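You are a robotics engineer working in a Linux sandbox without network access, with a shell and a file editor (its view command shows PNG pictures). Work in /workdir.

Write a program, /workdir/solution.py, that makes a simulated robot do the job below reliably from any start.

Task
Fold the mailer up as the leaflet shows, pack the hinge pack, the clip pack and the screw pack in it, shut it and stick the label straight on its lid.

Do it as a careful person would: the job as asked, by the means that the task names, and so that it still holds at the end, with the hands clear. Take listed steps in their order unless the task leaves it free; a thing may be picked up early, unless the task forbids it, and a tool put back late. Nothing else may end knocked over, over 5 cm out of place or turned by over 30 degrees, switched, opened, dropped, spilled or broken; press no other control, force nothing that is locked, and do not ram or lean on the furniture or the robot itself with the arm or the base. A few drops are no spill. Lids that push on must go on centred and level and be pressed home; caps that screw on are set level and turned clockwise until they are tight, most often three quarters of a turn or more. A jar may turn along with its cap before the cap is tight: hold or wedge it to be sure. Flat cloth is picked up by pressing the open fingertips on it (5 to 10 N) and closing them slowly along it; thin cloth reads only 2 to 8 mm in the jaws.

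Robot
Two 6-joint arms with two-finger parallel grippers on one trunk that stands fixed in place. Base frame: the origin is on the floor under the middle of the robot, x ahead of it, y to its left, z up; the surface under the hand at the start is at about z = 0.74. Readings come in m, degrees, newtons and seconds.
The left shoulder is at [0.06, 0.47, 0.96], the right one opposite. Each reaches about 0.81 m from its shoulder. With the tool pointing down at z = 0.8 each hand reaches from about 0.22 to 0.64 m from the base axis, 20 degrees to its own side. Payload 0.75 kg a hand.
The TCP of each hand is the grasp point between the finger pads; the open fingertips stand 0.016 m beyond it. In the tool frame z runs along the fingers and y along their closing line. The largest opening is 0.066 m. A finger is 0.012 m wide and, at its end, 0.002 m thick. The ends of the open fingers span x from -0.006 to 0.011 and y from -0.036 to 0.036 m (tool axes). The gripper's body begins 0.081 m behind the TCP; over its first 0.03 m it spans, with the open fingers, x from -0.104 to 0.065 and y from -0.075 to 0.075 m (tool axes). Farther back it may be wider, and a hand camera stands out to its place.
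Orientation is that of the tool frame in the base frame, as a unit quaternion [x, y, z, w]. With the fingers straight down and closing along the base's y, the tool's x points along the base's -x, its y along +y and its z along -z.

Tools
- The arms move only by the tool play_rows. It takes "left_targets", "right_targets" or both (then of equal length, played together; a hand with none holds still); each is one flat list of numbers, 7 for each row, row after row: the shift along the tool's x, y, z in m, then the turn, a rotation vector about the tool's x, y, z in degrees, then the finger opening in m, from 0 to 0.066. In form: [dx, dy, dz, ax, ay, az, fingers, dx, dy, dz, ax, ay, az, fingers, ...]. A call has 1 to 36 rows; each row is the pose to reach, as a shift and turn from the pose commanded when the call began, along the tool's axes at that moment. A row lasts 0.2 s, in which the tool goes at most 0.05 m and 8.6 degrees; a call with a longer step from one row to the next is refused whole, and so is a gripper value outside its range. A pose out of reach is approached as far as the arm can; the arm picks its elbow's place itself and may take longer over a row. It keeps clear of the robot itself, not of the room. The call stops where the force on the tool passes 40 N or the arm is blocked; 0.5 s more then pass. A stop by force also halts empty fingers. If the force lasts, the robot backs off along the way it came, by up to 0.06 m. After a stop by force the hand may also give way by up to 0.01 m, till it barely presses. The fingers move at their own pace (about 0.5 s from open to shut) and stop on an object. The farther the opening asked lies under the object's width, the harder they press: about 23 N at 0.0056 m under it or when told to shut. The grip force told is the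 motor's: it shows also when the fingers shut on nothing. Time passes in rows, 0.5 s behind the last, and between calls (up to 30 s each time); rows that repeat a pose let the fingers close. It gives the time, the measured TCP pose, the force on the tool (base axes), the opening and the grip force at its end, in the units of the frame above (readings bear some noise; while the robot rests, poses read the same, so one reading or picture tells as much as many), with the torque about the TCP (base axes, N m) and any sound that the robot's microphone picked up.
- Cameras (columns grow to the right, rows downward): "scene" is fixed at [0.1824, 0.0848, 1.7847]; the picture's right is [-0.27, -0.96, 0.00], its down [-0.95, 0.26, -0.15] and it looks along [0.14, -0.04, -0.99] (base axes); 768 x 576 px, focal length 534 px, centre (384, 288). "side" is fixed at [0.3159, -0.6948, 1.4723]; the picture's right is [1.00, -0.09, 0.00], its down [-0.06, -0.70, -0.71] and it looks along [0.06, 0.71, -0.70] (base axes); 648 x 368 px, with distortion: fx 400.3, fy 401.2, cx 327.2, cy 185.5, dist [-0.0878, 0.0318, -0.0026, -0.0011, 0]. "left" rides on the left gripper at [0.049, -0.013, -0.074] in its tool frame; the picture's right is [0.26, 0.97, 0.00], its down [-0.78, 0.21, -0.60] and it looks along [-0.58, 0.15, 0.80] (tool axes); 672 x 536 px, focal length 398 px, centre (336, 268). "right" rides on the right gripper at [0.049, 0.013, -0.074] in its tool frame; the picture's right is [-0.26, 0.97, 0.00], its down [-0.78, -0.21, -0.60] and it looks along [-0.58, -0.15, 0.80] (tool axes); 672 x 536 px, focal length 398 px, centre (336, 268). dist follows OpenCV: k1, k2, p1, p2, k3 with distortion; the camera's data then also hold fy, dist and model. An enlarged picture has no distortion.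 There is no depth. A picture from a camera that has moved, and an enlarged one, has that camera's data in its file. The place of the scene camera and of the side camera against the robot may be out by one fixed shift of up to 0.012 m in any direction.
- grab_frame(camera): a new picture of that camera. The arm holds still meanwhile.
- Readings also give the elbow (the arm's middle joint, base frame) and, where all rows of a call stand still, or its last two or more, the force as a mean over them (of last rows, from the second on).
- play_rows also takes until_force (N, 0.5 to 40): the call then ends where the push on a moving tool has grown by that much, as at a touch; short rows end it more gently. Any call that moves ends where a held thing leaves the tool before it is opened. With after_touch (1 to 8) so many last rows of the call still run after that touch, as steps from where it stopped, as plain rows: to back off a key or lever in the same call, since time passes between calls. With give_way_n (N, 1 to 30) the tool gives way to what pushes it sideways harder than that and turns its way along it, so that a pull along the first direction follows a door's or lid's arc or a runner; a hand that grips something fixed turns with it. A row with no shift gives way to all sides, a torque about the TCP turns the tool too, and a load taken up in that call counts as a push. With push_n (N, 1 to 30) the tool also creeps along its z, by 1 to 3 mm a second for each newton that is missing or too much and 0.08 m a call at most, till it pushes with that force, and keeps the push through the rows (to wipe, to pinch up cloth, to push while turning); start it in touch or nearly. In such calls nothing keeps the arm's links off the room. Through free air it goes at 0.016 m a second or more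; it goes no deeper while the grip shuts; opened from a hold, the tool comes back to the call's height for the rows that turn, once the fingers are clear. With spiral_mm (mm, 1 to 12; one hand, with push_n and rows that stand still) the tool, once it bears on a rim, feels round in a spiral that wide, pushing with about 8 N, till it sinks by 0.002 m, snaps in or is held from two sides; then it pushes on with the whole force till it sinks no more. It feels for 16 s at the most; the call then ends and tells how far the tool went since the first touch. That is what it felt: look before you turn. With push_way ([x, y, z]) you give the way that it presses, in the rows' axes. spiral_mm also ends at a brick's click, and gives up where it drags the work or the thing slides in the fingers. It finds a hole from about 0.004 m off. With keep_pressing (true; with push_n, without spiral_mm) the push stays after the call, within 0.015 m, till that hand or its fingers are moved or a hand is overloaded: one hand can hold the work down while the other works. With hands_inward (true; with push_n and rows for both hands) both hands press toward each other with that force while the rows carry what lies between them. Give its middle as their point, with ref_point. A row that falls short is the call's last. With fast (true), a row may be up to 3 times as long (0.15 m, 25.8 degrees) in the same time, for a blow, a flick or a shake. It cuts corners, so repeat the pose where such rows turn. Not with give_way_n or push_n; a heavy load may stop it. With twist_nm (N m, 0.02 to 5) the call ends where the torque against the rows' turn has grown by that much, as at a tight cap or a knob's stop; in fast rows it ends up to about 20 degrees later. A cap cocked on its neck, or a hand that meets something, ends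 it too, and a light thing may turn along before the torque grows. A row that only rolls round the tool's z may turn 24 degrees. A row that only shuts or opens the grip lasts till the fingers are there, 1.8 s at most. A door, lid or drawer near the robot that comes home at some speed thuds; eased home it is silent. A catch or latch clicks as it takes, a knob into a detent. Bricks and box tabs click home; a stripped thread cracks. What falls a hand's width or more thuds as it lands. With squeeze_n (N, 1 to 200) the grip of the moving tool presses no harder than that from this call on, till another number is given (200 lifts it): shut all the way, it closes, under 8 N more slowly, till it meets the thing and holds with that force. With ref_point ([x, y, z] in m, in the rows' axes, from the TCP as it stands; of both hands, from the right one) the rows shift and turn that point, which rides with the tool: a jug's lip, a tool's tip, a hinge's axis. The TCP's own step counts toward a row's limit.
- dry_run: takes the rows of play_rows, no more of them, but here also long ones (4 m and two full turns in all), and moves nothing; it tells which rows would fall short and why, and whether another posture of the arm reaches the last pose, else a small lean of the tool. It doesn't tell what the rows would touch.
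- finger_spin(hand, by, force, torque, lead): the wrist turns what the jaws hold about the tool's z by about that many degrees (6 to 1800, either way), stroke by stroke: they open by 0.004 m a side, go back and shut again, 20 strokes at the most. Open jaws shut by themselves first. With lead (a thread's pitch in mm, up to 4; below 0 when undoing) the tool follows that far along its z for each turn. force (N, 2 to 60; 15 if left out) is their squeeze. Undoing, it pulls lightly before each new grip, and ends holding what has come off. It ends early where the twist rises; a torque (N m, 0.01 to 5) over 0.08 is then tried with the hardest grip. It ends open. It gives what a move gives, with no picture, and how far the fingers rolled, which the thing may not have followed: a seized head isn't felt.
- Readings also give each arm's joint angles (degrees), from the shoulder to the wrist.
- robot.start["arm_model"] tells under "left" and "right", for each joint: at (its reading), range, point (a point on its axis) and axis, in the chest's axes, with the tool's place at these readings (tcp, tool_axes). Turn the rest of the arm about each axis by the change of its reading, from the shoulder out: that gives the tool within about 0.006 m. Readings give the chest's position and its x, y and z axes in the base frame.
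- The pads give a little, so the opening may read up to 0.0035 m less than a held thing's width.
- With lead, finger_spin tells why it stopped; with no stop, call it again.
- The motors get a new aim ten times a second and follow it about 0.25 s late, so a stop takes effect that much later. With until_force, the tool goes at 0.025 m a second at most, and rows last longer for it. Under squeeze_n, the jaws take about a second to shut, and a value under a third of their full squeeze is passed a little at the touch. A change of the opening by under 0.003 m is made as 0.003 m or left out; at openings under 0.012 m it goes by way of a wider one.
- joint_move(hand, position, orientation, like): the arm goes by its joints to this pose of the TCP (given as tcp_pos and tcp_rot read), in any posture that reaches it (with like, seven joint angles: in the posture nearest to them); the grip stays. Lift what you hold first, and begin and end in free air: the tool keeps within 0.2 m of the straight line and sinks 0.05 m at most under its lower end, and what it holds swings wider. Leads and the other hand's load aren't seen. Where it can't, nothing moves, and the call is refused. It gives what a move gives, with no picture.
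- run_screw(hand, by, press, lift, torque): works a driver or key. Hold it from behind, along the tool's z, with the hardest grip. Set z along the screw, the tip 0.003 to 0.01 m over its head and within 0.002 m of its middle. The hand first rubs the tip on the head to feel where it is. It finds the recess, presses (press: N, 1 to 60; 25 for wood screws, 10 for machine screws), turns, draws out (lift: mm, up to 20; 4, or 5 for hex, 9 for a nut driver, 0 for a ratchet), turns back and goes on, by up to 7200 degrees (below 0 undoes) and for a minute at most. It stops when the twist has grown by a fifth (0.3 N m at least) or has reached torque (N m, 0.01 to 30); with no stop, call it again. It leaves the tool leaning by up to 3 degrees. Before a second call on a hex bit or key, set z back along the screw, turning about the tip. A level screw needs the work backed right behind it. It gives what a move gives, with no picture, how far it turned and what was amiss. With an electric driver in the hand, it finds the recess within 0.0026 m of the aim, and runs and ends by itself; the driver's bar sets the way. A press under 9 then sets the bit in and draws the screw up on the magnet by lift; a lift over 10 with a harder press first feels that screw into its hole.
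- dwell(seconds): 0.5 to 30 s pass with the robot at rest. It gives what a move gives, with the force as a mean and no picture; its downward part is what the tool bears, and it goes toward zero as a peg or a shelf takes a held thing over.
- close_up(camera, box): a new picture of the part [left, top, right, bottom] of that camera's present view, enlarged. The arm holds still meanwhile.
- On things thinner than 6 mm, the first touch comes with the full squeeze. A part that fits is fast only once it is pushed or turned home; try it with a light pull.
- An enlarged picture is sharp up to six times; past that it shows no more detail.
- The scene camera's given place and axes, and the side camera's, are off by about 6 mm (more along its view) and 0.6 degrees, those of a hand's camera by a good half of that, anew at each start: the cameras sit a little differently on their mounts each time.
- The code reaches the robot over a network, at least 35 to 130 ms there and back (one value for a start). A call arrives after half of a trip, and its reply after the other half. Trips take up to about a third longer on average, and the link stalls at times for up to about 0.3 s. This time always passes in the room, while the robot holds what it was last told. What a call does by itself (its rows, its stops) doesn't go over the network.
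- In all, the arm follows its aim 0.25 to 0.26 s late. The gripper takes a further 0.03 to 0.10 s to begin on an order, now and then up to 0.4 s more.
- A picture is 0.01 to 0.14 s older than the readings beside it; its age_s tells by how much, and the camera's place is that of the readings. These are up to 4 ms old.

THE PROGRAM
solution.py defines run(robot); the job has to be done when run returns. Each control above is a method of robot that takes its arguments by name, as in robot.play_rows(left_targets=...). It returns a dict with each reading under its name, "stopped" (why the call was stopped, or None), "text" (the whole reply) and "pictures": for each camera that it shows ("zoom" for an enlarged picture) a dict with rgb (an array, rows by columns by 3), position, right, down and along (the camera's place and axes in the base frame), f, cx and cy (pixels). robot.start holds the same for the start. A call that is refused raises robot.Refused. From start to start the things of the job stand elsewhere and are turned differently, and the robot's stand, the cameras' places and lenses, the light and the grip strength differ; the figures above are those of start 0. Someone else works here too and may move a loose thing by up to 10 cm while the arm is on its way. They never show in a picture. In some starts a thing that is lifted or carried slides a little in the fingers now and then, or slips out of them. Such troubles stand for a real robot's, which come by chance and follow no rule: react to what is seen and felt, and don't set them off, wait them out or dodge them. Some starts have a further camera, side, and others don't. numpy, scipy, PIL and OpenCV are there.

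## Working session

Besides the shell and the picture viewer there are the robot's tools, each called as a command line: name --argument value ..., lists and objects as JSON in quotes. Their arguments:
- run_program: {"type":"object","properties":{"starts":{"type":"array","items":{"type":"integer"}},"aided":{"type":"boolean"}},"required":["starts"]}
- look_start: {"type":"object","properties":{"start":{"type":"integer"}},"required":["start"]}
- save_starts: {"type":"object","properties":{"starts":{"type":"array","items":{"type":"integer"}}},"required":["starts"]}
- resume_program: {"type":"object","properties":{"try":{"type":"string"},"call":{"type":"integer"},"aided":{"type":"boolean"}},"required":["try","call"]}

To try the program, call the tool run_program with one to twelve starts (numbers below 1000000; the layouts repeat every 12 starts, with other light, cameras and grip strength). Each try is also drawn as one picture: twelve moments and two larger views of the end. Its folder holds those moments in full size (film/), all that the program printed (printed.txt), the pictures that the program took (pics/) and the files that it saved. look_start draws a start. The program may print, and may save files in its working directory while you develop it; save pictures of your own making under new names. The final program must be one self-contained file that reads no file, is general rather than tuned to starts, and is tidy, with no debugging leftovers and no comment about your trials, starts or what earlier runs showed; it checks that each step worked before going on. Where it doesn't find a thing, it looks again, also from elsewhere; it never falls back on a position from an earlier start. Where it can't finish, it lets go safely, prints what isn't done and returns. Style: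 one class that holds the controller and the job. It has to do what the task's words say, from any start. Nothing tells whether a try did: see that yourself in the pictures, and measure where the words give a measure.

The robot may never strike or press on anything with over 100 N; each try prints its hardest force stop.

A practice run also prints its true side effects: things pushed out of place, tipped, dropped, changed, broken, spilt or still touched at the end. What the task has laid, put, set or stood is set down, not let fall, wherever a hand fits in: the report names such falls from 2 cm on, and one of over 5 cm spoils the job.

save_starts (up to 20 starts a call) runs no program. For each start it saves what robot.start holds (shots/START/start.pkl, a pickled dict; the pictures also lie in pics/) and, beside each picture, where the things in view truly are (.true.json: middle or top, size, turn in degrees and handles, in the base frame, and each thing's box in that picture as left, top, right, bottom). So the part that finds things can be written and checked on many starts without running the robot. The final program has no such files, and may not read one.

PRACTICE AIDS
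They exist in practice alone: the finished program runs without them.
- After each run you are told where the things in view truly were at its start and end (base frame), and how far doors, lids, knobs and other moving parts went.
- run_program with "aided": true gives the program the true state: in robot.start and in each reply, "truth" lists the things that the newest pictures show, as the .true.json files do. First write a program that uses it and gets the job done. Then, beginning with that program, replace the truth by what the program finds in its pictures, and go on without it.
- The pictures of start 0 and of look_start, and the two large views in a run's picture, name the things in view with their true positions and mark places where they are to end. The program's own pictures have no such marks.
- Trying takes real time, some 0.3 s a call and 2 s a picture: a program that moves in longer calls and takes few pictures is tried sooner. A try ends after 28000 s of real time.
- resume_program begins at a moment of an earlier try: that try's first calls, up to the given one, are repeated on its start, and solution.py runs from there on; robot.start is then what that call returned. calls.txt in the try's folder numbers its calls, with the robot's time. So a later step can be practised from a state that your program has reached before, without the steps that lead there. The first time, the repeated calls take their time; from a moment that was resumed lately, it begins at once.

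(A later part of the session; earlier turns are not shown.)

```bash
cd /workdir && cat src/a_head.py
```

```text
"""Fold a roll-end mailer, pack three packs in it, shut it and label it."""
import re
from contextlib import suppress
from itertools import product

import cv2
import numpy as np
from scipy.ndimage import map_coordinates
from scipy.optimize import least_squares
from scipy.spatial.transform import Rotation

A = np.array
HANDS = ("left", "right")
SIDE = {"left": -1, "right": 1}     # the end of the mailer (sign of its x) that a hand serves
OTHER = {"left": "right", "right": "left"}

# Lengths are in mm and angles in degrees. The mailer's frame has its origin on the table
# under the middle of the floor, x along the long side and y towards the lid.
TABLE = 740.0
TIP = A([1.5, 0, 16])               # middle of the finger ends, in the tool frame
JOINT_MIN = A([-175, -104, 2, -175, -105, -175.0])
JOINT_MAX = A([175, 70, 178, 175, 126, 175.0])
STIFFNESS = A([43, 265, 227, 10.4, 37, 10.4])   # N m per radian
# How far out an arm may be: its joint zeros, its shoulder, the seat of its fingers and its camera's mount.
ARM_SPREAD = A([1, 0.7, 0.7, 3, 3, 4, 5, 5, 3, 2.5, 2.5, 2.5, 0.4, 0.4, 0.1, 4, 4, 4, 1, 1, 1])
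# A finger: half its width and its thickness at the end, and the slopes of its four faces.
FINGER = (4.92, 2.02, 0.09, 0.425, 0.35, 0.2)
# A hand as boxes, from its fingertips: three stretches of the shut fingers, rail, the two cameras, body.
HAND_BOXES = A([((-10, -9, -20), (8, 9, 0)), ((-20, -20, -50), (14, 20, -20)), ((-30, -36, -97), (20, 36, -50)),
                ((-35, -76, -125), (20, 76, -97)), ((30, -24, -112), (64, 24, -82)), ((-115, -22, -160), (-40, 22, -97)),
                ((-38, -32, -250), (38, 32, -125))])
HAND = np.vstack([np.stack(np.meshgrid(*(np.linspace(a, b, 2 + (b - a) // 20) for a, b in zip(*box))), -1).reshape(-1, 3)
                  for box in HAND_BOXES])
# What stands round the work place: the edge of the robot's stand and the leaflet.
ROOM = A([(180, y, 833) for y in range(-600, 600, 15)]
         + [(615 + 0.45 * z, y, TABLE + z) for y in range(-300, 300, 20) for z in range(0, 260, 20)])
# Azimuth, pitch, roll and place of the right hand for calibration; the left hand mirrors them.
SURVEY = [(230, 80, 0, 160, 140, 70), (200, 50, 0, -40, 100, 110), (110, 60, -120, 180, -20, 150),
          (160, 80, 30, 160, -60, 80), (160, 40, 150, 220, -20, 150), (220, 40, 150, 140, 20, 150),
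          (140, 50, 120, -80, 160, 110), (110, 50, 0, 40, 20, 110)]
UP = A([0, 0, 1.0])
SET = 0.6                           # the share of a fold that a crease keeps when it is held a while
# Where the middle of the mailer's floor is brought: while it is flat, for its left end, for the rest, for the label.
HOME, LEFT_WORK, RIGHT_WORK, LABEL_WORK = A([(338, -15.0), (380, -15), (380, 40), (394, 40)])
# Each pack: its strongest colour and by how much at least, its size, and its place on the mailer's floor.
PACKS = {"hinge pack": (2, 0.18, (70, 42, 17), (46, 6)), "clip pack": (1, 0.16, (70, 36, 17), (-49, 6)),
         "screw pack": (0, 0.43, (55, 36, 17), (-3, 6))}
CUBE = A(list(product((-0.5, 0.5), (-0.5, 0.5), (0, 1))))
PACK_TOP = A(list(product(np.linspace(-0.5, 0.5, 6), np.linspace(-0.5, 0.5, 4), [1])))
# Points round the label with their outward normals; the height of its feeder; its place on the lid.
LABEL_RIM, LABEL_OUT = A([((side * 30, y, 0), (side, 0, 0)) for side in (-1, 1) for y in range(-39, 40, 3)]
                         + [((x, end * 42.5, 0), (0, end, 0)) for end in (-1, 1) for x in range(-27, 28, 3)]).swapaxes(0, 1)
FEEDER_HEIGHT = 75
LABEL_PLACE = A([20, 2, 56.5])


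def turn(axis, angle):
    c, s = np.cos(np.radians(angle)), np.sin(np.radians(angle))
    return A({"x": [[1, 0, 0], [0, c, -s], [0, s, c]], "y": [[c, 0, s], [0, 1, 0], [-s, 0, c]],
              "z": [[c, -s, 0], [s, c, 0], [0, 0, 1]]}[axis])


def rotation(vector):
    return Rotation.from_rotvec(vector, degrees=True).as_matrix()


def rotvec(matrix):
    return Rotation.from_matrix(matrix).as_rotvec(degrees=True)


def norm(v):
    return np.linalg.norm(v, axis=-1)


def unit(v):
    return v / (norm(v)[..., None] + 1e-9)


def wrap(angle, period=360):
    return (angle + period / 2) % period - period / 2


def chain(hand, q):
    """Joint axes, joint points, fingertip place and tool axes for six joint angles."""
    m = SIDE[hand]
    shoulder = A([60, -470.0 * m, 960])
    r0 = turn("z", m * q[0])
    r1 = r0 @ turn("y", q[1])
    r2 = r1 @ turn("y", q[2])
    r3 = r2 @ turn("z", m * q[3])
    tool = r3 @ turn("y", q[4]) @ turn("z", m * q[5])
    elbow = shoulder + r1 @ A([60, 0, 300.0])
    wrist = elbow + 300 * r2[:, 2]
    axes = A([[0, 0, m], r0[:, 1], r0[:, 1], m * r2[:, 2], r3[:, 1], m * tool[:, 2]])
    return axes, A([shoulder, shoulder, elbow, wrist, wrist, wrist]), wrist + tool @ (TIP + [0, 0, 200]), tool


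def forward(hand, q):
    return chain(hand, q)[2:]


def inverse(hand, place, tool, bent=1):
    """The joint angles that put the fingertips there, with the wrist bent down (1) or up (-1), or None."""
    m = SIDE[hand]
    w = place - tool @ (TIP + [0, 0, 200]) - [60, -470.0 * m, 960]
    upper, out = np.hypot(60, 300), np.hypot(w[0], w[1])
    c = (w @ w - upper ** 2 - 300 ** 2) / (600 * upper)
    if abs(c) > 1:
        return None
    bend, kink = np.arccos(c), np.arctan2(60, 300)
    lean = np.arctan2(out, w[2]) - np.arctan2(300 * np.sin(bend), upper + 300 * np.cos(bend))
    q0, q1, q2 = np.degrees([np.arctan2(w[1], w[0]), lean - kink, bend + kink])
    r = (turn("z", q0) @ turn("y", q1 + q2)).T @ tool
    q3, q5 = np.degrees([np.arctan2(bent * r[1, 2], bent * r[0, 2]), np.arctan2(bent * r[2, 1], -bent * r[2, 0])])
    q = A([m * q0, q1, q2, m * q3, bent * np.degrees(np.arccos(np.clip(r[2, 2], -1, 1))), m * q5])
    return q if (q >= JOINT_MIN).all() and (q <= JOINT_MAX).all() else None


def yielding(hand, q, force):
    """Per joint: how far it yields to gravity and to the tool's push, and its friction band."""
    axes, points, tip, tool = chain(hand, q)
    shoulder, elbow, wrist = points[1:4]
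    masses = [(1, 0.8, shoulder + 0.7 * (elbow - shoulder)), (2, 0.55, elbow + 0.6 * (wrist - elbow)),
              (4, 0.15, wrist + 45 * tool[:, 2]), (5, 0.59, wrist + tool @ A([-27, 0, 111]))]
    load = np.zeros(6)
    for last, mass, centre in masses:
        load[:last + 1] += (axes * np.cross(centre - points, [0, 0, -0.00981 * mass])).sum(1)[:last + 1]
    push = (axes * np.cross(tip - points, force / 1000)).sum(1)
    sag = A([0, 0.175, 0.183, 0.35, 0.22, 0]) * load
    band = A([0.27, 0.155, 0.122, 0.17, 0.17, 0.29]) + A([0, 0.091, 0.112, 0, 0, 0]) * abs(load)
    return sag - np.degrees(push / STIFFNESS), band


def pointing(azimuth, pitch, roll=0):
    """Tool axes that point at that azimuth and so far below level; at roll 0 the jaws close level."""
    return turn("z", azimuth) @ turn("y", 90 + pitch) @ turn("z", roll)


def clearance(points, place, tool, opening=0, laden=False):
    """How far a hand in this pose, with a pack in it if it is laden, stays from the nearest of these points."""
    points = (points - place) @ tool
    wider = np.outer([1, 1, 1, 0, 0, 0, 0], [0, opening / 2, 0])
    wider[0] += laden * A([28, 0, 12])
    beyond = np.maximum(HAND_BOXES[:, 0] - wider - points[:, None], points[:, None] - HAND_BOXES[:, 1] - wider)
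    return norm(beyond.clip(0)).min()


def posed(hand, place, azimuth, pitch, roll=0):
    """A place and tool axes given for the right hand, mirrored if it is the left one."""
    m = SIDE[hand]
    return A(place, float) * [m, 1, 1], pointing(90 + m * (azimuth - 90), pitch, m * roll)


# The die-cut blank: half its outline, and the slots in its floor.
HALF = [(0, -98), (6, -99.5), (10, -104), (11.5, -109), (95.5, -109), (95.5, -107.3), (119.5, -105.5),
        (145, -91.5), (145, -60.5), (140.5, -56.5), (98, -56.5), (98, -54), (104, -55.3), (153.3, -55.3),
        (153.3, -51.8), (160.5, -51.5), (212.7, -48.5), (212.7, -39), (215.7, -36.5), (215.7, -20),
        (212.7, -17.5), (212.7, 17.5), (215.7, 20), (215.7, 36.5), (212.7, 39), (212.7, 48.5), (160.5, 51.5),
        (153.3, 51.8), (153.3, 55.3), (104, 55.3), (98, 54), (98, 56.5), (140.5, 56.5), (145, 60.5), (145, 91.5),
        (119.5, 105.5), (95.5, 107.3), (95.5, 109), (87.5, 109), (87.5, 111), (99, 114), (108, 120.5),
        (116.5, 130), (126, 143), (132.7, 155), (132.7, 190.5), (87.5, 206), (87.5, 213), (82, 213), (82, 238),
        (80.5, 246), (75.5, 253.5), (68.5, 258.5), (60, 260.5), (0, 260.5)]
OUTLINE = A(HALF + [(-x, y) for x, y in HALF[-2:0:-1]])
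SLOTS = [A([(x - 2.2, y - 11), (x - 2.2, y + 11), (x + 2.2, y + 11), (x + 2.2, y - 11)])
         for x in (-91.3, 91.3) for y in (-28, 28)]


# The panels of the right half: parent, a point of the crease, the way outward from it, and the outline.
SHAPES = {
    "floor": (None, (0, 0), (0, 0), [(98, -54), (98, 54)]),
    "front": ("floor", (0, -54), (0, -1), [(0, -98), (6, -99.5), (11.5, -109), (95.5, -109), (95.5, -54)]),
    "back": ("floor", (0, 54), (0, 1), [(95.5, 54), (95.5, 109)]),
    "lid": ("back", (0, 109), (0, 1), [(87.5, 109), (87.5, 213)]),
    "tuck": ("lid", (0, 213), (0, 1), [(82, 213), (82, 238), (80.5, 246), (75.5, 253.5), (68.5, 258.5), (60, 260.5)]),
    "front ear": ("front", (95.5, 0), (1, 0), [(95.5, -107.3), (119.5, -105.5), (145, -91.5), (145, -60.5),
                                               (140.5, -56.5), (95.5, -56.5)]),
    "back ear": ("back", (95.5, 0), (1, 0), [(95.5, 56.5), (140.5, 56.5), (145, 60.5), (145, 91.5), (119.5, 105.5),
                                             (95.5, 107.3)]),
    "wing": ("lid", (87.5, 0), (1, 0), [(87.5, 111), (99, 114), (108, 120.5), (116.5, 130), (126, 143), (132.7, 155),
                                        (132.7, 190.5), (87.5, 206)]),
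    "outer": ("floor", (98, 0), (1, 0), [(98, -55), (153.3, -55.3), (153.3, 55.3), (98, 55)]),
    "top": ("outer", (153.3, 0), (1, 0), [(153.3, -51.8), (160.3, -51.5), (160.3, 51.5), (153.3, 51.8)]),
    "inner": ("top", (160.3, 0), (1, 0), [(160.3, -51.5), (212.7, -48.5), (212.7, 48.5), (160.3, 51.5)]),
}


def flat_panels():
    """Each panel's parent, hinge point, way outward and outline; side panels go by (name, side)."""
    found = {}
    for name, (parent, point, outward, outline) in SHAPES.items():
        for side in ((-1, 1) if outward[0] else (0,)):
            key, flip = ((name, side), [side, 1]) if side else (name, [1, 1])
            shape = A(outline) * flip if side else np.vstack([outline, A(outline)[::-1] * [-1, 1]])
            found[key] = (parent if parent in found else (parent, side), np.r_[A(point) * flip, 1.5], A(outward) * flip, shape)
    return found


PANELS = flat_panels()
# The cut edges of each panel, as pairs of points in the middle of the card's thickness.
CUTS = {key: A([[(*a, 1.5), (*b, 1.5)] for a, b in zip(shape, np.roll(shape, -1, 0))
                if norm(b - a) > 4 and cv2.pointPolygonTest(OUTLINE.astype(np.float32), tuple((a + b) / 2), True) < 1.5]).reshape(-1, 2, 3)
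        for key, (*_, shape) in PANELS.items()}


def dots(shape, pitch):
    """Points that cover a polygon."""
    low, high = shape.min(0), shape.max(0)
    grid = product(*(np.linspace(a, b, 2 + int((b - a) / pitch)) for a, b in zip(low, high)))
    return A([*shape, *(p for p in grid if cv2.pointPolygonTest(shape.astype(np.float32), p, True) > -1)])


DOTS = {key: dots(shape, 12) for key, (*_, shape) in PANELS.items()}
# Points round each panel: the panel's number, the place on the flat blank and the way along the rim.
RIM_PANEL, RIM, RIM_ALONG = map(A, zip(*(
    (k, [*point, 1.5], [*unit(b - a), 0]) for k, (*_, shape) in enumerate(PANELS.values())
    for a, b in zip(shape, np.roll(shape, -1, 0)) for point in np.linspace(a, b, 1 + round(norm(b - a) / 5))[1:-1])))


# How the outer wall, top and inner wall of a side may stand, from flat to locked.
SIDE_STATES = [(0, 0, 0), (0, 0, 25), (0, 20, 10), (20, 30, 10), (35, 38, 15), (50, 38, 10), (50, 42, 20), (50, 46, 40),
               (50, 46, 65), (65, 50, 20), (65, 50, 60), (90, 90, 90)]


# How lid and tuck flap may stand once the flap is creased, from upright to shut.
LID_STATES = [{"lid": lid, "tuck": 64 if lid < 66 else 88} for lid in range(0, 91, 3)]


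def side_folds(side, angles):
    return {(name, side): float(angle) for name, angle in zip(("outer", "top", "inner"), angles)}


def panels(folds):
    """Axes, shift and flat outline of each panel for these crease angles."""
    found = {}
    for key, (parent, hinge, outward, shape) in PANELS.items():
        axes, shift = found.get(parent, (np.eye(3), np.zeros(3)))[:2]
        fold = turn("y", -outward[0] * folds.get(key, 0)) if outward[0] else turn("x", outward[1] * folds.get(key, 0))
        found[key] = (axes @ fold, shift + axes @ (hinge - fold @ hinge), shape)
    return found


def spot(folds, panel, x, y, z=1.5):
    """Where a point of the flat blank comes to lie."""
    axes, shift, _ = panels(folds)[panel]
    return axes @ [x, y, z] + shift


# Strokes of the right hand that fold a panel; the left hand mirrors them. Each row: the crease's angle; the
# point that the finger touches, as on the flat blank; azimuth, pitch and roll of the hand; its opening; its push.
PAGE = [(0, 104, 180, 9.7, 180, 36, 90, 66, 0), (10, 104.5, 179, 16, 173, 24, 72, 66, 0.8),
        (20, 105, 178, 18.5, 171, 16, 60, 66, 1.1), (50, 105, 178, 18.5, 172, 16, 35, 66, 1.1),
        (90, 105, 178, 18.5, 168, 16, 10, 66, 1.1)]
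BACK = [(40, 80, 185, 3, 187, 8, 45, 0, 1), (70, 80, 185, 5, 200, 10, 30, 0, 1), (90, 80, 185, 5, 205, 15, 20, 0, 1),
        (130, 80, 185, 6, 203, 35, 0, 0, 1), (170, 80, 185, 7, 198, 55, 0, 0, 1)]
BACK_LOW = [(70, 70, 122, -3, 207, 27, 40, 0, 1.7), (95, 70, 122, -2.5, 217, 33, 40, 0, 1.7),
            (125, 70, 122, -2, 226, 36, 40, 0, 1.7), (152, 70, 122, -1.5, 226, 38, 40, 0, 1.9)]
FRONT = [(20, -25, -97, -14.5, 135, 76, 135, 66, 2.3), (50, -25, -92, -7, 135, 76, 135, 66, 2.3),
         (75, -25, -91, 0, 135, 76, 135, 66, 2.8), (90, -25, -92, 0, 132, 72, 126, 66, 3.2),
         (125, -25, -93, 0, 130, 64, 112, 66, 3.2), (160, -25, -94, 0, 130, 62, 106, 66, 3.4)]
EARS = {"front ear": [(0, 133, -81, -3, 178, 42, 120, 0, 0.9), (45, 133, -81, -2.5, 170, 41, 120, 0, 0.9),
                      (90, 133, -81, -2.5, 169, 40, 112, 0, 0.9), (120, 133, -81, -2.5, 175, 41, 100, 0, 0.9),
                      (150, 133, -81, -2.5, 184, 42, 110, 0, 0.9)],
        "back ear": [(0, 133, 81, -3, 202, 47, 100, 0, 0.9), (45, 133, 81, -2.5, 188, 40, 100, 0, 0.9),
                     (90, 133, 81, -2.5, 172, 39, 80, 0, 0.9), (150, 133, 81, -2.5, 157, 39, 80, 0, 0.9)]}
WING = [(0, 121, 148, -3, 208, 22, -90, 0, 2.1), (30, 121, 148, -2.5, 200, 22, -90, 0, 2.1),
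        (90, 121, 148, -2.5, 180, 22, -90, 0, 1.8), (145, 121, 149, -2.5, 160, 22, -90, 0, 1.5),
        (170, 121, 150, -2.5, 149, 22, -90, 0, 1.4)]
NUDGE = {"back": BACK_LOW, "front": [(0, 76, -100, -3, 90, 75, 0, 0, 0.6)]}
# A side is pushed just beyond its inner crease, so that the two creases below take the fold.
OUTER = [(0, 197, -12, 1, 192, 36, -90, 66, 0), (35, 170, -12, 0, 192, 36, -90, 66, 1.1), (90, 170, -12, -0.5, 192, 36, -90, 66, 1.7)]
TOP = [(0, 170, -12, -0.5, 192, 36, -90, 66, 2.5), (15, 170, -12, -0.5, 192, 36, -90, 66, 4.2), (90, 170, -12, -1.5, 192, 40, -90, 66, 4.2)]
# Strokes that roll a side, in the plane across its creases. Each row: x and z of the upper finger; pitch and opening of
# the hand; the push along x and z. ROLL is led into by ROLL_HIGH, or by ROLL_LOW if the inner wall has been turned over before.
ROLL_HIGH = [(152, 100, 69, 46, 0, 0), (140, 67, 69, 46, 0, 0), (128, 67, 69, 46, -0.5, 0), (105, 72, 69, 46, -1.2, -0.3),
             (80, 69, 69, 46, -1.2, -0.8)]
ROLL_LOW = [(100, 120, 69, 66, 0, 0), (78, 64, 69, 66, 0, 0), (60, 65, 69, 66, -1.5, 0), (44, 68, 69, 66, -2.5, 0)]
ROLL = [(56, 65, 69, 46, -2.5, -1), (63, 57, 76, 37, -2.5, -2.5), (69, 51, 82, 30, -2.5, -4),
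        (70, 44, 86, 29, -2, -4), (70, 30, 88, 29, -1.5, -4), (70, 12, 89, 29, -0.5, -4), (71, 12, 89, 28, 0, 0)]
PINCH = [(x, 12, 89, opening, 0, 0) for x, opening in ((78, 21), (83, 16), (87, 12), (89, 9), (89, 6))]
# The stroke that shuts the lid, with the far finger on the lid and the near one on the tuck flap. Each row: the
# lid's angle; y of the far finger, as on the flat blank; pitch and opening of the hand; the push along y and z.
TIP_LID = [(-7, 198, 97, 66, 0, 0), (15, 198, 97, 66, -1.3, -0.4), (40, 198, 97, 66, -1, -1.2), (60, 198, 95, 66, -0.7, -2),
           (78, 198, 90, 66, -0.3, -2.5)]
STRADDLE = [(60, 198, 95, 66, -0.3, -0.6), (38, 200, 99, 66, 0, 0), (32, 184, 103, 66, 0, 0), (46, 176, 102, 66, -0.2, -0.3)]
PRESS_LID = [(74, 176, 66, 41, 0.3, -6), (79, 176, 80, 41, 0, -7), (82, 176, 82, 58, 0, -5), (90, 176, 82, 58, 0, -14)]


def blank_edges():
    """Points on the blank's plain edges, their outward normals, and which of them belong to slots."""
    points, normals, slot = [], [], []
    for k, polygon in enumerate([OUTLINE] + SLOTS):
        for a, b in zip(polygon, np.roll(polygon, -1, 0)):
            length, (x, y) = norm(b - a), abs(a + b) / 2
            if length < 8 or x > 214 or (97 < x < 146 and 53 < y < 58):
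                continue
            t = (b - a) / length
            for u in np.linspace(2, length - 2, max(2, int(length / 4))):
                points.append([*(a + t * u), 3])
                normals.append([t[1], -t[0], 0])
                slot.append(k > 0)
    return A(points), A(normals), A(slot)


EDGE, EDGE_OUT, EDGE_SLOT = blank_edges()


class View:
    """A picture with its pinhole camera: axes (right, down, along as columns) and place."""

    def __init__(self, picture, cast=1):
        self.rgb, self.hand, self.cast = picture["rgb"], None, cast
        self.f, self.centre = picture["f"], A([picture["cx"], picture["cy"]])
        u, _, v = np.linalg.svd(np.c_[picture["right"], picture["down"], picture["along"]])
        self.axes, self.place = u @ v, 1000 * A(picture["position"], float)
        self.soft = cv2.GaussianBlur(self.rgb.astype(np.float32), (0, 0), 0.7) / cast

    def pixel(self, points):
        q = (points - self.place) @ self.axes
        return self.centre + self.f * q[..., :2] / np.maximum(q[..., 2:], 1.0)

    def point(self, pixels, height):
        """Where the rays through these pixels meet a level plane."""
        ray = np.concatenate([(pixels - self.centre) / self.f, np.ones_like(pixels[..., :1])], -1) @ self.axes.T
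        return self.place + ray * (height - self.place[2]) / ray[..., 2:]

    def holds(self, pixels, margin=4):
        return ((pixels > margin) & (pixels < A(self.rgb.shape[1::-1]) - margin)).all(-1)

    def edges(self, image, points, along, outward, reach, hidden=None, ridge=False):
        """Seeks the sharpest fall of `image` across each edge point, or its ridge, within `reach` pixels.

        Gives the pixels found, the edge normals in the picture and the size of the fall."""
        at = self.pixel(points)
        t = self.pixel(points + along) - at
        n = np.c_[t[:, 1], -t[:, 0]] / (norm(t)[:, None] + 1e-9)
        n *= np.sign(((self.pixel(points + outward) - at) * n).sum(1))[:, None]
        steps = np.arange(-reach - 2, reach + 2.01, 0.5)
        where = (at[:, None] + n[:, None] * steps[:, None] - 0.5).transpose(2, 0, 1)[::-1]
        value = map_coordinates(image, where, order=1, mode="nearest")
        fall, steps = value[:, 2:-2] if ridge else value[:, :-4] - value[:, 4:], steps[2:-2]
        if hidden is not None:
            fall *= map_coordinates(hidden, where, order=0, mode="nearest")[:, 2:-2] == 0
        j = np.argmax(fall[:, 1:-1] * (1 - 0.3 * (steps[1:-1] / (reach + 1)) ** 2), 1) + 1
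        before, peak, after = (fall[np.arange(len(j)), j + k] for k in (-1, 0, 1))
        shift = steps[j] + 0.5 * np.clip((before - after) / (2 * (before - 2 * peak + after) - 1e-9), -1, 1)
        return at + n * shift[:, None], n, peak * (self.holds(at) & (abs(shift) < reach))


class Trouble(Exception):
    """A step could not be done."""
```

run_program --starts '[36,37,38,39,40,41,42,43,44,45,46,47]'

```text
start 36: the program ran to its end; ended at 761 s after 444 calls; force stops 2, the hardest at 42 N; side effects: none; picture: runs/103_start36/film.png
truly, at the start (base frame, m): mailer middle [0.317, 0.055, 0.741], turned -78.0 degrees; hinge pack middle [0.272, 0.342, 0.748], turned -142.0 degrees; mailer inside top [0.321, 0.055, 0.743], turned -78.0 degrees; clip pack middle [0.572, 0.273, 0.748], turned -105.0 degrees; screw pack middle [0.392, 0.306, 0.748], turned 17.0 degrees; label middle [0.461, -0.352, 0.815], turned -79.0 degrees; mailer left lid wing middle [0.454, 0.193, 0.741], turned to 0.0 degrees (shut 90.0, open 0.0); mailer left back ear middle [0.371, 0.187, 0.741], turned to 0.0 degrees (shut 90.0, open 0.0); mailer left inner wall middle [0.278, 0.238, 0.741], turned to 0.0 degrees (shut 90.0, open 0.0); mailer right front ear middle [0.263, -0.078, 0.741], turned to -0.0 degrees (shut 90.0, open 0.0); mailer right outer wall middle [0.343, -0.069, 0.741], turned to -0.0 degrees (shut 90.0, open 0.0); mailer left wall top middle [0.284, 0.208, 0.741], turned to 0.0 degrees (shut 90.0, open 0.0); mailer front wall middle [0.238, 0.038, 0.741], turned to 0.0 degrees (shut 90.0, open 0.0); mailer right wall top middle [0.35, -0.099, 0.741], turned to 0.0 degrees (shut 90.0, open 0.0); mailer left outer wall middle [0.291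, 0.178, 0.741], turned to -0.0 degrees (shut 90.0, open 0.0); mailer right inner wall middle [0.356, -0.129, 0.741], turned to 0.0 degrees (shut 90.0, open 0.0)
truly, at the end (base frame, m): mailer middle [0.368, -0.017, 0.741], turned -85.0 degrees; hinge pack middle [0.272, 0.342, 0.748], turned -142.0 degrees; mailer inside top [0.372, -0.017, 0.743], turned -85.0 degrees; clip pack middle [0.572, 0.273, 0.748], turned -105.0 degrees; screw pack middle [0.392, 0.306, 0.748], turned 17.0 degrees; label middle [0.461, -0.352, 0.815], turned -79.0 degrees; label feeder middle [0.501, -0.344, 0.777], turned -79.0 degrees; mailer right inner wall middle [0.383, -0.203, 0.742], turned to 0.0 degrees (shut 90.0, open 0.0); mailer right front ear middle [0.317, -0.139, 0.767], turned to -13.4 degrees (shut 90.0, open 0.0); mailer right wall top middle [0.381, -0.173, 0.742], turned to -0.0 degrees (shut 90.0, open 0.0); mailer left wall top middle [0.357, 0.113, 0.789], turned to 55.4 degrees (shut 90.0, open 0.0); mailer right lid wing middle [0.438, -0.118, 0.85], turned to 0.1 degrees (shut 90.0, open 0.0); mailer left lid wing middle [0.418, 0.095, 0.85], turned to 5.6 degrees (shut 90.0, open 0.0); mailer left inner wall middle [0.359, 0.086, 0.797], turned to 60.5 degrees (shut 90.0, open 0.0); mailer right outer wall middle [0.378, -0.142, 0.742], turned to 0.0 degrees (shut 90.0, open 0.0); mailer left outer wall middle [0.358, 0.098, 0.763], turned to 52.5 degrees (shut 90.0, open 0.0)
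truly, parts that move: mailer left lid wing turns from 90 (shut) to 0 (open) degrees: 0 at the start, -0.8 to 24.2 on the way, 5.6 at the end; mailer left back ear turns from 90 (shut) to 0 (open) degrees: 0 at the start, -25.3 to 141.9 on the way, 90.1 at the end; mailer left inner wall turns from 90 (shut) to 0 (open) degrees: 0 at the start, 0 to 111.3 on the way, 60.5 at the end; mailer right front ear turns from 90 (shut) to 0 (open) degrees: -0 at the start, -28.4 to -0 on the way, -13.4 at the end; mailer right outer wall turns from 90 (shut) to 0 (open) degrees: -0 at the start, -0 to 0.2 on the way, 0 at the end; mailer left wall top turns from 90 (shut) to 0 (open) degrees: 0 at the start, -0.5 to 97.3 on the way, 55.4 at the end; mailer front wall turns from 90 (shut) to 0 (open) degrees: 0 at the start, 0 to 147 on the way, 87.6 at the end; mailer right wall top turns from 90 (shut) to 0 (open) degrees: 0 at the start, -0.2 to 0 on the way, -0 at the end

start 37: the program ran to its end; ended at 1332 s after 724 calls; force stops 0; side effects: none; picture: runs/103_start37/film.png
truly, at the start (base frame, m): mailer middle [0.378, -0.066, 0.741], turned -108.0 degrees; hinge pack middle [0.285, 0.295, 0.748], turned 98.0 degrees; mailer inside top [0.382, -0.067, 0.743], turned -108.0 degrees; clip pack middle [0.409, 0.444, 0.748], turned 17.0 degrees; screw pack middle [0.445, 0.286, 0.748], turned 161.0 degrees; label middle [0.438, -0.335, 0.815], turned -117.0 degrees; mailer front wall middle [0.301, -0.041, 0.741], turned to 0.0 degrees (shut 90.0, open 0.0); mailer right front ear middle [0.265, -0.154, 0.741], turned to -0.0 degrees (shut 90.0, open 0.0); mailer right outer wall middle [0.339, -0.186, 0.741], turned to -0.0 degrees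 (shut 90.0, open 0.0); mailer right wall top middle [0.33, -0.215, 0.741], turned to 0.0 degrees (shut 90.0, open 0.0); mailer left front ear middle [0.339, 0.071, 0.741], turned to -0.0 degrees (shut 90.0, open 0.0); mailer right inner wall middle [0.32, -0.244, 0.741], turned to 0.0 degrees (shut 90.0, open 0.0); mailer back wall middle [0.456, -0.092, 0.741], turned to -0.0 degrees (shut 90.0, open 0.0); mailer right back ear middle [0.418, -0.204, 0.741], turned to 0.0 degrees (shut 90.0, open 0.0); mailer left outer wall middle [0.417, 0.054, 0.741], turned to -0.0 degrees (shut 90.0, open 0.0); mailer left wall top middle [0.427, 0.083, 0.741], turned to 0.0 degrees (shut 90.0, open 0.0)
truly, at the end (base frame, m): mailer middle [0.401, 0.043, 0.741], turned -91.0 degrees; hinge pack middle [0.406, -0.001, 0.751], turned 0.0 degrees; mailer inside top [0.405, 0.043, 0.743], turned -91.0 degrees; clip pack middle [0.401, 0.1, 0.751], turned 178.0 degrees; screw pack middle [0.404, 0.05, 0.751], turned 0.0 degrees; label middle [0.402, 0.022, 0.796], turned -90.0 degrees; label feeder middle [0.474, -0.354, 0.777], turned -117.0 degrees; mailer left wall top middle [0.402, 0.138, 0.797], turned to 80.8 degrees (shut 90.0, open 0.0); mailer left front ear middle [0.371, 0.139, 0.768], turned to 89.5 degrees (shut 90.0, open 0.0); mailer left outer wall middle [0.402, 0.142, 0.769], turned to 89.6 degrees (shut 90.0, open 0.0); mailer left inner wall middle [0.402, 0.135, 0.771], turned to 98.3 degrees (shut 90.0, open 0.0); mailer left lid wing middle [0.402, 0.128, 0.774], turned to 95.9 degrees (shut 90.0, open 0.0); mailer left back ear middle [0.431, 0.138, 0.767], turned to 89.5 degrees (shut 90.0, open 0.0); mailer right wall top middle [0.4, -0.052, 0.796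], turned to 94.3 degrees (shut 90.0, open 0.0); mailer right front ear middle [0.369, -0.052, 0.768], turned to 89.5 degrees (shut 90.0, open 0.0); mailer right outer wall middle [0.4, -0.055, 0.769], turned to 89.5 degrees (shut 90.0, open 0.0)
truly, parts that move: mailer front wall turns from 90 (shut) to 0 (open) degrees: 0 at the start, 0 to 151.7 on the way, 89.4 at the end; mailer right front ear turns from 90 (shut) to 0 (open) degrees: -0 at the start, -47.7 to 161.3 on the way, 89.5 at the end; mailer right outer wall turns from 90 (shut) to 0 (open) degrees: -0 at the start, -0 to 90.6 on the way, 89.5 at the end; mailer right wall top turns from 90 (shut) to 0 (open) degrees: 0 at the start, -0.1 to 98.9 on the way, 94.3 at the end; mailer left front ear turns from 90 (shut) to 0 (open) degrees: -0 at the start, -47.7 to 151.9 on the way, 89.5 at the end; mailer right inner wall turns from 90 (shut) to 0 (open) degrees: 0 at the start, 0 to 109 on the way, 84.9 at the end; mailer back wall turns from 90 (shut) to 0 (open) degrees: -0 at the start, -0 to 148 on the way, 91.1 at the end; mailer right back ear turns from 90 (shut) to 0 (open) degrees: 0 at the start, -12.8 to 148.9 on the way, 89.5 at the end

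start 38: the program ran to its end; ended at 1419 s after 782 calls; force stops 2, the hardest at 42 N; side effects: none; picture: runs/103_start38/film.png
truly, at the start (base frame, m): mailer middle [0.362, 0.025, 0.741], turned -60.0 degrees; hinge pack middle [0.578, 0.421, 0.748], turned 56.0 degrees; mailer inside top [0.366, 0.027, 0.743], turned -60.0 degrees; clip pack middle [0.495, 0.289, 0.748], turned 142.0 degrees; screw pack middle [0.389, 0.27, 0.748], turned 108.0 degrees; label middle [0.368, -0.345, 0.815], turned -82.0 degrees; mailer right front ear middle [0.352, -0.118, 0.741], turned to -0.0 degrees (shut 90.0, open 0.0); mailer front wall middle [0.292, -0.016, 0.741], turned to 0.0 degrees (shut 90.0, open 0.0); mailer right outer wall middle [0.425, -0.084, 0.741], turned to -0.0 degrees (shut 90.0, open 0.0); mailer right wall top middle [0.44, -0.111, 0.741], turned to 0.0 degrees (shut 90.0, open 0.0); mailer right inner wall middle [0.456, -0.137, 0.741], turned to 0.0 degrees (shut 90.0, open 0.0); mailer right back ear middle [0.491, -0.038, 0.741], turned to 0.0 degrees (shut 90.0, open 0.0); mailer left back ear middle [0.373, 0.168, 0.741], turned to 0.0 degrees (shut 90.0, open 0.0); mailer back wall middle [0.433, 0.066, 0.741], turned to -0.0 degrees (shut 90.0, open 0.0); mailer left inner wall middle [0.269, 0.187, 0.741], turned to 0.0 degrees (shut 90.0, open 0.0); mailer left lid wing middle [0.45, 0.199, 0.741], turned to 0.0 degrees (shut 90.0, open 0.0)
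truly, at the end (base frame, m): mailer middle [0.393, 0.04, 0.741], turned -88.0 degrees; hinge pack middle [0.402, -0.005, 0.751], turned 2.0 degrees; mailer inside top [0.397, 0.04, 0.743], turned -88.0 degrees; clip pack middle [0.396, 0.092, 0.751], turned 0.0 degrees; screw pack middle [0.4, 0.045, 0.751], turned -178.0 degrees; label middle [0.368, -0.345, 0.815], turned -82.0 degrees; label feeder middle [0.408, -0.34, 0.777], turned -82.0 degrees; mailer left wall top middle [0.39, 0.135, 0.796], turned to 93.7 degrees (shut 90.0, open 0.0); mailer left front ear middle [0.359, 0.134, 0.768], turned to 89.5 degrees (shut 90.0, open 0.0); mailer left outer wall middle [0.389, 0.139, 0.769], turned to 89.5 degrees (shut 90.0, open 0.0); mailer left inner wall middle [0.39, 0.132, 0.769], turned to 85.5 degrees (shut 90.0, open 0.0); mailer left lid wing middle [0.39, 0.125, 0.774], turned to 97.4 degrees (shut 90.0, open 0.0); mailer left back ear middle [0.419, 0.136, 0.767], turned to 89.5 degrees (shut 90.0, open 0.0); mailer right wall top middle [0.397, -0.055, 0.796], turned to 94.6 degrees (shut 90.0, open 0.0); mailer right front ear middle [0.366, -0.056, 0.768], turned to 89.5 degrees (shut 90.0, open 0.0); mailer right outer wall middle [0.397, -0.058, 0.769], turned to 89.5 degrees (shut 90.0, open 0.0)
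truly, parts that move: mailer right front ear turns from 90 (shut) to 0 (open) degrees: -0 at the start, -51.5 to 153 on the way, 89.5 at the end; mailer front wall turns from 90 (shut) to 0 (open) degrees: 0 at the start, 0 to 152.7 on the way, 89.1 at the end; mailer right outer wall turns from 90 (shut) to 0 (open) degrees: -0 at the start, -0 to 90.5 on the way, 89.5 at the end; mailer right wall top turns from 90 (shut) to 0 (open) degrees: 0 at the start, 0 to 98.8 on the way, 94.6 at the end; mailer right inner wall turns from 90 (shut) to 0 (open) degrees: 0 at the start, 0 to 109.2 on the way, 84.6 at the end; mailer right back ear turns from 90 (shut) to 0 (open) degrees: 0 at the start, -7.2 to 162.5 on the way, 89.5 at the end; mailer left back ear turns from 90 (shut) to 0 (open) degrees: 0 at the start, -18.6 to 142.9 on the way, 89.5 at the end; mailer back wall turns from 90 (shut) to 0 (open) degrees: -0 at the start, -0 to 144.3 on the way, 90.4 at the end

start 39: the program ran to its end; ended at 1256 s after 683 calls; force stops 0; side effects: none; picture: runs/103_start39/film.png
truly, at the start (base frame, m): mailer middle [0.374, 0.008, 0.741], turned -57.0 degrees; hinge pack middle [0.638, 0.41, 0.748], turned 112.0 degrees; mailer inside top [0.378, 0.011, 0.743], turned -57.0 degrees; clip pack middle [0.364, 0.407, 0.748], turned 64.0 degrees; screw pack middle [0.53, 0.456, 0.748], turned 45.0 degrees; label middle [0.515, -0.35, 0.815], turned -95.0 degrees; mailer front wall middle [0.306, -0.036, 0.741], turned to -0.0 degrees (shut 90.0, open 0.0); mailer right front ear middle [0.371, -0.135, 0.741], turned to -0.0 degrees (shut 90.0, open 0.0); mailer right outer wall middle [0.443, -0.097, 0.741], turned to -0.0 degrees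 (shut 90.0, open 0.0); mailer back wall middle [0.443, 0.053, 0.741], turned to -0.0 degrees (shut 90.0, open 0.0); mailer right wall top middle [0.459, -0.123, 0.741], turned to 0.0 degrees (shut 90.0, open 0.0); mailer left front ear middle [0.242, 0.064, 0.741], turned to -0.0 degrees (shut 90.0, open 0.0); mailer right back ear middle [0.506, -0.047, 0.741], turned to 0.0 degrees (shut 90.0, open 0.0); mailer left outer wall middle [0.306, 0.114, 0.741], turned to -0.0 degrees (shut 90.0, open 0.0); mailer right inner wall middle [0.476, -0.149, 0.741], turned to 0.0 degrees (shut 90.0, open 0.0); mailer left wall top middle [0.289, 0.14, 0.741], turned to 0.0 degrees (shut 90.0, open 0.0)
truly, at the end (base frame, m): mailer middle [0.383, 0.044, 0.741], turned -86.0 degrees; hinge pack middle [0.394, -0.002, 0.751], turned -175.0 degrees; mailer inside top [0.387, 0.044, 0.743], turned -86.0 degrees; clip pack middle [0.382, 0.096, 0.751], turned 4.0 degrees; screw pack middle [0.388, 0.047, 0.751], turned 4.0 degrees; label middle [0.384, 0.023, 0.796], turned -87.0 degrees; mailer left wall top middle [0.377, 0.139, 0.797], turned to 81.2 degrees (shut 90.0, open 0.0); label feeder middle [0.555, -0.354, 0.777], turned -95.0 degrees; mailer left front ear middle [0.346, 0.137, 0.768], turned to 89.5 degrees (shut 90.0, open 0.0); mailer left outer wall middle [0.376, 0.142, 0.769], turned to 89.6 degrees (shut 90.0, open 0.0); mailer left inner wall middle [0.377, 0.135, 0.771], turned to 98.0 degrees (shut 90.0, open 0.0); mailer left lid wing middle [0.378, 0.128, 0.774], turned to 96.6 degrees (shut 90.0, open 0.0); mailer left back ear middle [0.406, 0.141, 0.767], turned to 89.5 degrees (shut 90.0, open 0.0); mailer right wall top middle [0.39, -0.051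, 0.796], turned to 93.6 degrees (shut 90.0, open 0.0); mailer right front ear middle [0.359, -0.053, 0.768], turned to 89.5 degrees (shut 90.0, open 0.0); mailer lid middle [0.384, 0.044, 0.794], turned to 91.4 degrees (shut 90.0, open 0.0)
truly, parts that move: mailer front wall turns from 90 (shut) to 0 (open) degrees: -0 at the start, -0 to 149.7 on the way, 89.4 at the end; mailer right front ear turns from 90 (shut) to 0 (open) degrees: -0 at the start, -40.1 to 161.9 on the way, 89.5 at the end; mailer right outer wall turns from 90 (shut) to 0 (open) degrees: -0 at the start, -0 to 90.5 on the way, 89.5 at the end; mailer back wall turns from 90 (shut) to 0 (open) degrees: -0 at the start, -0.1 to 147.9 on the way, 91.1 at the end; mailer right wall top turns from 90 (shut) to 0 (open) degrees: 0 at the start, -0.1 to 99 on the way, 93.6 at the end; mailer left front ear turns from 90 (shut) to 0 (open) degrees: -0 at the start, -40.1 to 148.4 on the way, 89.5 at the end; mailer right back ear turns from 90 (shut) to 0 (open) degrees: 0 at the start, -12.8 to 154.2 on the way, 89.5 at the end; mailer left outer wall turns from 90 (shut) to 0 (open) degrees: -0 at the start, -0 to 90.5 on the way, 89.6 at the end

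start 40: the program ran to its end; ended at 1377 s after 747 calls; force stops 0; side effects: none; picture: runs/103_start40/film.png
truly, at the start (base frame, m): mailer middle [0.445, 0.052, 0.741], turned 132.0 degrees; hinge pack middle [0.326, 0.297, 0.748], turned 48.0 degrees; mailer inside top [0.442, 0.049, 0.743], turned 132.0 degrees; clip pack middle [0.466, 0.257, 0.748], turned -32.0 degrees; screw pack middle [0.52, 0.369, 0.748], turned -151.0 degrees; label middle [0.499, -0.4, 0.815], turned -89.0 degrees; mailer right front ear middle [0.425, 0.194, 0.741], turned to -0.0 degrees (shut 90.0, open 0.0); mailer right inner wall middle [0.32, 0.191, 0.741], turned to 0.0 degrees (shut 90.0, open 0.0); parts tray middle [0.69, 0.45, 0.77], turned -90.0 degrees; mailer right wall top middle [0.34, 0.169, 0.741], turned to 0.0 degrees (shut 90.0, open 0.0); mailer lid middle [0.324, -0.056, 0.741], turned to -0.0 degrees (shut 90.0, open 0.0); mailer right outer wall middle [0.361, 0.146, 0.741], turned to -0.0 degrees (shut 90.0, open 0.0); mailer right lid wing middle [0.252, 0.023, 0.741], turned to 0.0 degrees (shut 90.0, open 0.0); mailer tuck flap middle [0.268, -0.107, 0.741], turned to -0.0 degrees (shut 90.0, open 0.0); mailer front wall middle [0.505, 0.106, 0.741], turned to 0.0 degrees (shut 90.0, open 0.0); mailer back wall middle [0.384, -0.002, 0.741], turned to -0.0 degrees (shut 90.0, open 0.0)
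truly, at the end (base frame, m): mailer middle [0.389, 0.045, 0.741], turned -85.0 degrees; hinge pack middle [0.398, -0.004, 0.751], turned 6.0 degrees; mailer inside top [0.393, 0.045, 0.743], turned -85.0 degrees; clip pack middle [0.393, 0.096, 0.751], turned -178.0 degrees; screw pack middle [0.393, 0.047, 0.751], turned -175.0 degrees; label middle [0.391, 0.024, 0.796], turned -86.0 degrees; label feeder middle [0.539, -0.399, 0.777], turned -89.0 degrees; mailer left wall top middle [0.381, 0.14, 0.797], turned to 89.9 degrees (shut 90.0, open 0.0); mailer left front ear middle [0.351, 0.137, 0.768], turned to 89.5 degrees (shut 90.0, open 0.0); mailer left outer wall middle [0.381, 0.143, 0.769], turned to 89.5 degrees (shut 90.0, open 0.0); mailer left inner wall middle [0.382, 0.136, 0.77], turned to 89.3 degrees (shut 90.0, open 0.0); mailer left lid wing middle [0.383, 0.13, 0.774], turned to 94.1 degrees (shut 90.0, open 0.0); mailer left back ear middle [0.411, 0.142, 0.767], turned to 89.5 degrees (shut 90.0, open 0.0); mailer right wall top middle [0.397, -0.05, 0.796], turned to 93.8 degrees (shut 90.0, open 0.0); mailer right front ear middle [0.366, -0.053, 0.768], turned to 89.5 degrees (shut 90.0, open 0.0); mailer right outer wall middle [0.397, -0.053, 0.769], turned to 89.5 degrees (shut 90.0, open 0.0)
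truly, parts that move: mailer right front ear turns from 90 (shut) to 0 (open) degrees: -0 at the start, -50.1 to 154.2 on the way, 89.5 at the end; mailer right inner wall turns from 90 (shut) to 0 (open) degrees: 0 at the start, 0 to 109.2 on the way, 85.4 at the end; mailer right wall top turns from 90 (shut) to 0 (open) degrees: 0 at the start, -0.1 to 98.8 on the way, 93.8 at the end; mailer lid turns from 90 (shut) to 0 (open) degrees: -0 at the start, -4.7 to 91.5 on the way, 91.5 at the end; mailer right outer wall turns from 90 (shut) to 0 (open) degrees: -0 at the start, -0 to 90.6 on the way, 89.5 at the end; mailer right lid wing turns from 90 (shut) to 0 (open) degrees: 0 at the start, -1.5 to 172 on the way, 102.7 at the end; mailer tuck flap turns from 90 (shut) to 0 (open) degrees: -0 at the start, -0 to 114.2 on the way, 88 at the end; mailer front wall turns from 90 (shut) to 0 (open) degrees: 0 at the start, 0 to 152.3 on the way, 89.4 at the end

start 41: the program ran to its end; ended at 1025 s after 561 calls; force stops 0; side effects: none; picture: runs/103_start41/film.png
truly, at the start (base frame, m): mailer middle [0.425, -0.042, 0.741], turned 75.0 degrees; hinge pack middle [0.348, 0.477, 0.748], turned 92.0 degrees; mailer inside top [0.421, -0.041, 0.743], turned 75.0 degrees; clip pack middle [0.49, 0.266, 0.748], turned -87.0 degrees; screw pack middle [0.505, 0.356, 0.748], turned -62.0 degrees; label middle [0.528, -0.341, 0.815], turned -76.0 degrees; mailer lid middle [0.269, 0.0, 0.741], turned to -0.0 degrees (shut 90.0, open 0.0); mailer back wall middle [0.346, -0.021, 0.741], turned to -0.0 degrees (shut 90.0, open 0.0); mailer left lid wing middle [0.241, -0.104, 0.741], turned to 0.0 degrees (shut 90.0, open 0.0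); mailer left back ear middle [0.317, -0.136, 0.741], turned to 0.0 degrees (shut 90.0, open 0.0); mailer tuck flap middle [0.196, 0.019, 0.741], turned to -0.0 degrees (shut 90.0, open 0.0); mailer right lid wing middle [0.296, 0.103, 0.741], turned to 0.0 degrees (shut 90.0, open 0.0); mailer right inner wall middle [0.474, 0.139, 0.741], turned to 0.0 degrees (shut 90.0, open 0.0); mailer left outer wall middle [0.393, -0.164, 0.741], turned to -0.0 degrees (shut 90.0, open 0.0); mailer right back ear middle [0.378, 0.093, 0.741], turned to 0.0 degrees (shut 90.0, open 0.0); mailer left wall top middle [0.385, -0.194, 0.741], turned to 0.0 degrees (shut 90.0, open 0.0)
truly, at the end (base frame, m): mailer middle [0.383, 0.04, 0.741], turned -90.0 degrees; hinge pack middle [0.348, 0.477, 0.748], turned 92.0 degrees; mailer inside top [0.387, 0.04, 0.743], turned -90.0 degrees; clip pack middle [0.401, 0.288, 0.748], turned -85.0 degrees; screw pack middle [0.505, 0.356, 0.748], turned -62.0 degrees; label middle [0.528, -0.341, 0.815], turned -76.0 degrees; mailer left lid wing middle [0.436, 0.147, 0.85], turned to 6.4 degrees (shut 90.0, open 0.0); mailer left wall top middle [0.383, 0.136, 0.796], turned to 94.7 degrees (shut 90.0, open 0.0); label feeder middle [0.567, -0.331, 0.777], turned -76.0 degrees; mailer left front ear middle [0.353, 0.135, 0.767], turned to 89.5 degrees (shut 90.0, open 0.0); mailer left outer wall middle [0.383, 0.139, 0.769], turned to 89.5 degrees (shut 90.0, open 0.0); mailer left inner wall middle [0.383, 0.132, 0.769], turned to 84.5 degrees (shut 90.0, open 0.0); mailer left back ear middle [0.413, 0.136, 0.768], turned to 89.5 degrees (shut 90.0, open 0.0); mailer right lid wing middle [0.439, -0.066, 0.85], turned to -0.8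 degrees (shut 90.0, open 0.0); mailer tuck flap middle [0.439, 0.041, 0.925], turned to 0.1 degrees (shut 90.0, open 0.0); mailer right wall top middle [0.384, -0.055, 0.797], turned to 82.3 degrees (shut 90.0, open 0.0)
truly, parts that move: mailer lid turns from 90 (shut) to 0 (open) degrees: -0 at the start, -0.3 to 8.7 on the way, -0.3 at the end; mailer back wall turns from 90 (shut) to 0 (open) degrees: -0 at the start, -0 to 147.8 on the way, 89.5 at the end; mailer left lid wing turns from 90 (shut) to 0 (open) degrees: 0 at the start, -0.4 to 27.9 on the way, 6.4 at the end; mailer left back ear turns from 90 (shut) to 0 (open) degrees: 0 at the start, -27.8 to 144.2 on the way, 89.5 at the end; mailer tuck flap turns from 90 (shut) to 0 (open) degrees: -0 at the start, -0 to 0.1 on the way, 0.1 at the end; mailer right lid wing turns from 90 (shut) to 0 (open) degrees: 0 at the start, -0.9 to 0.1 on the way, -0.8 at the end; mailer right inner wall turns from 90 (shut) to 0 (open) degrees: 0 at the start, 0 to 109.5 on the way, 96.9 at the end; mailer left outer wall turns from 90 (shut) to 0 (open) degrees: -0 at the start, -0 to 90.5 on the way, 89.5 at the end

start 42: the program ran to its end; ended at 1356 s after 718 calls; force stops 0; side effects: none; picture: runs/103_start42/film.png
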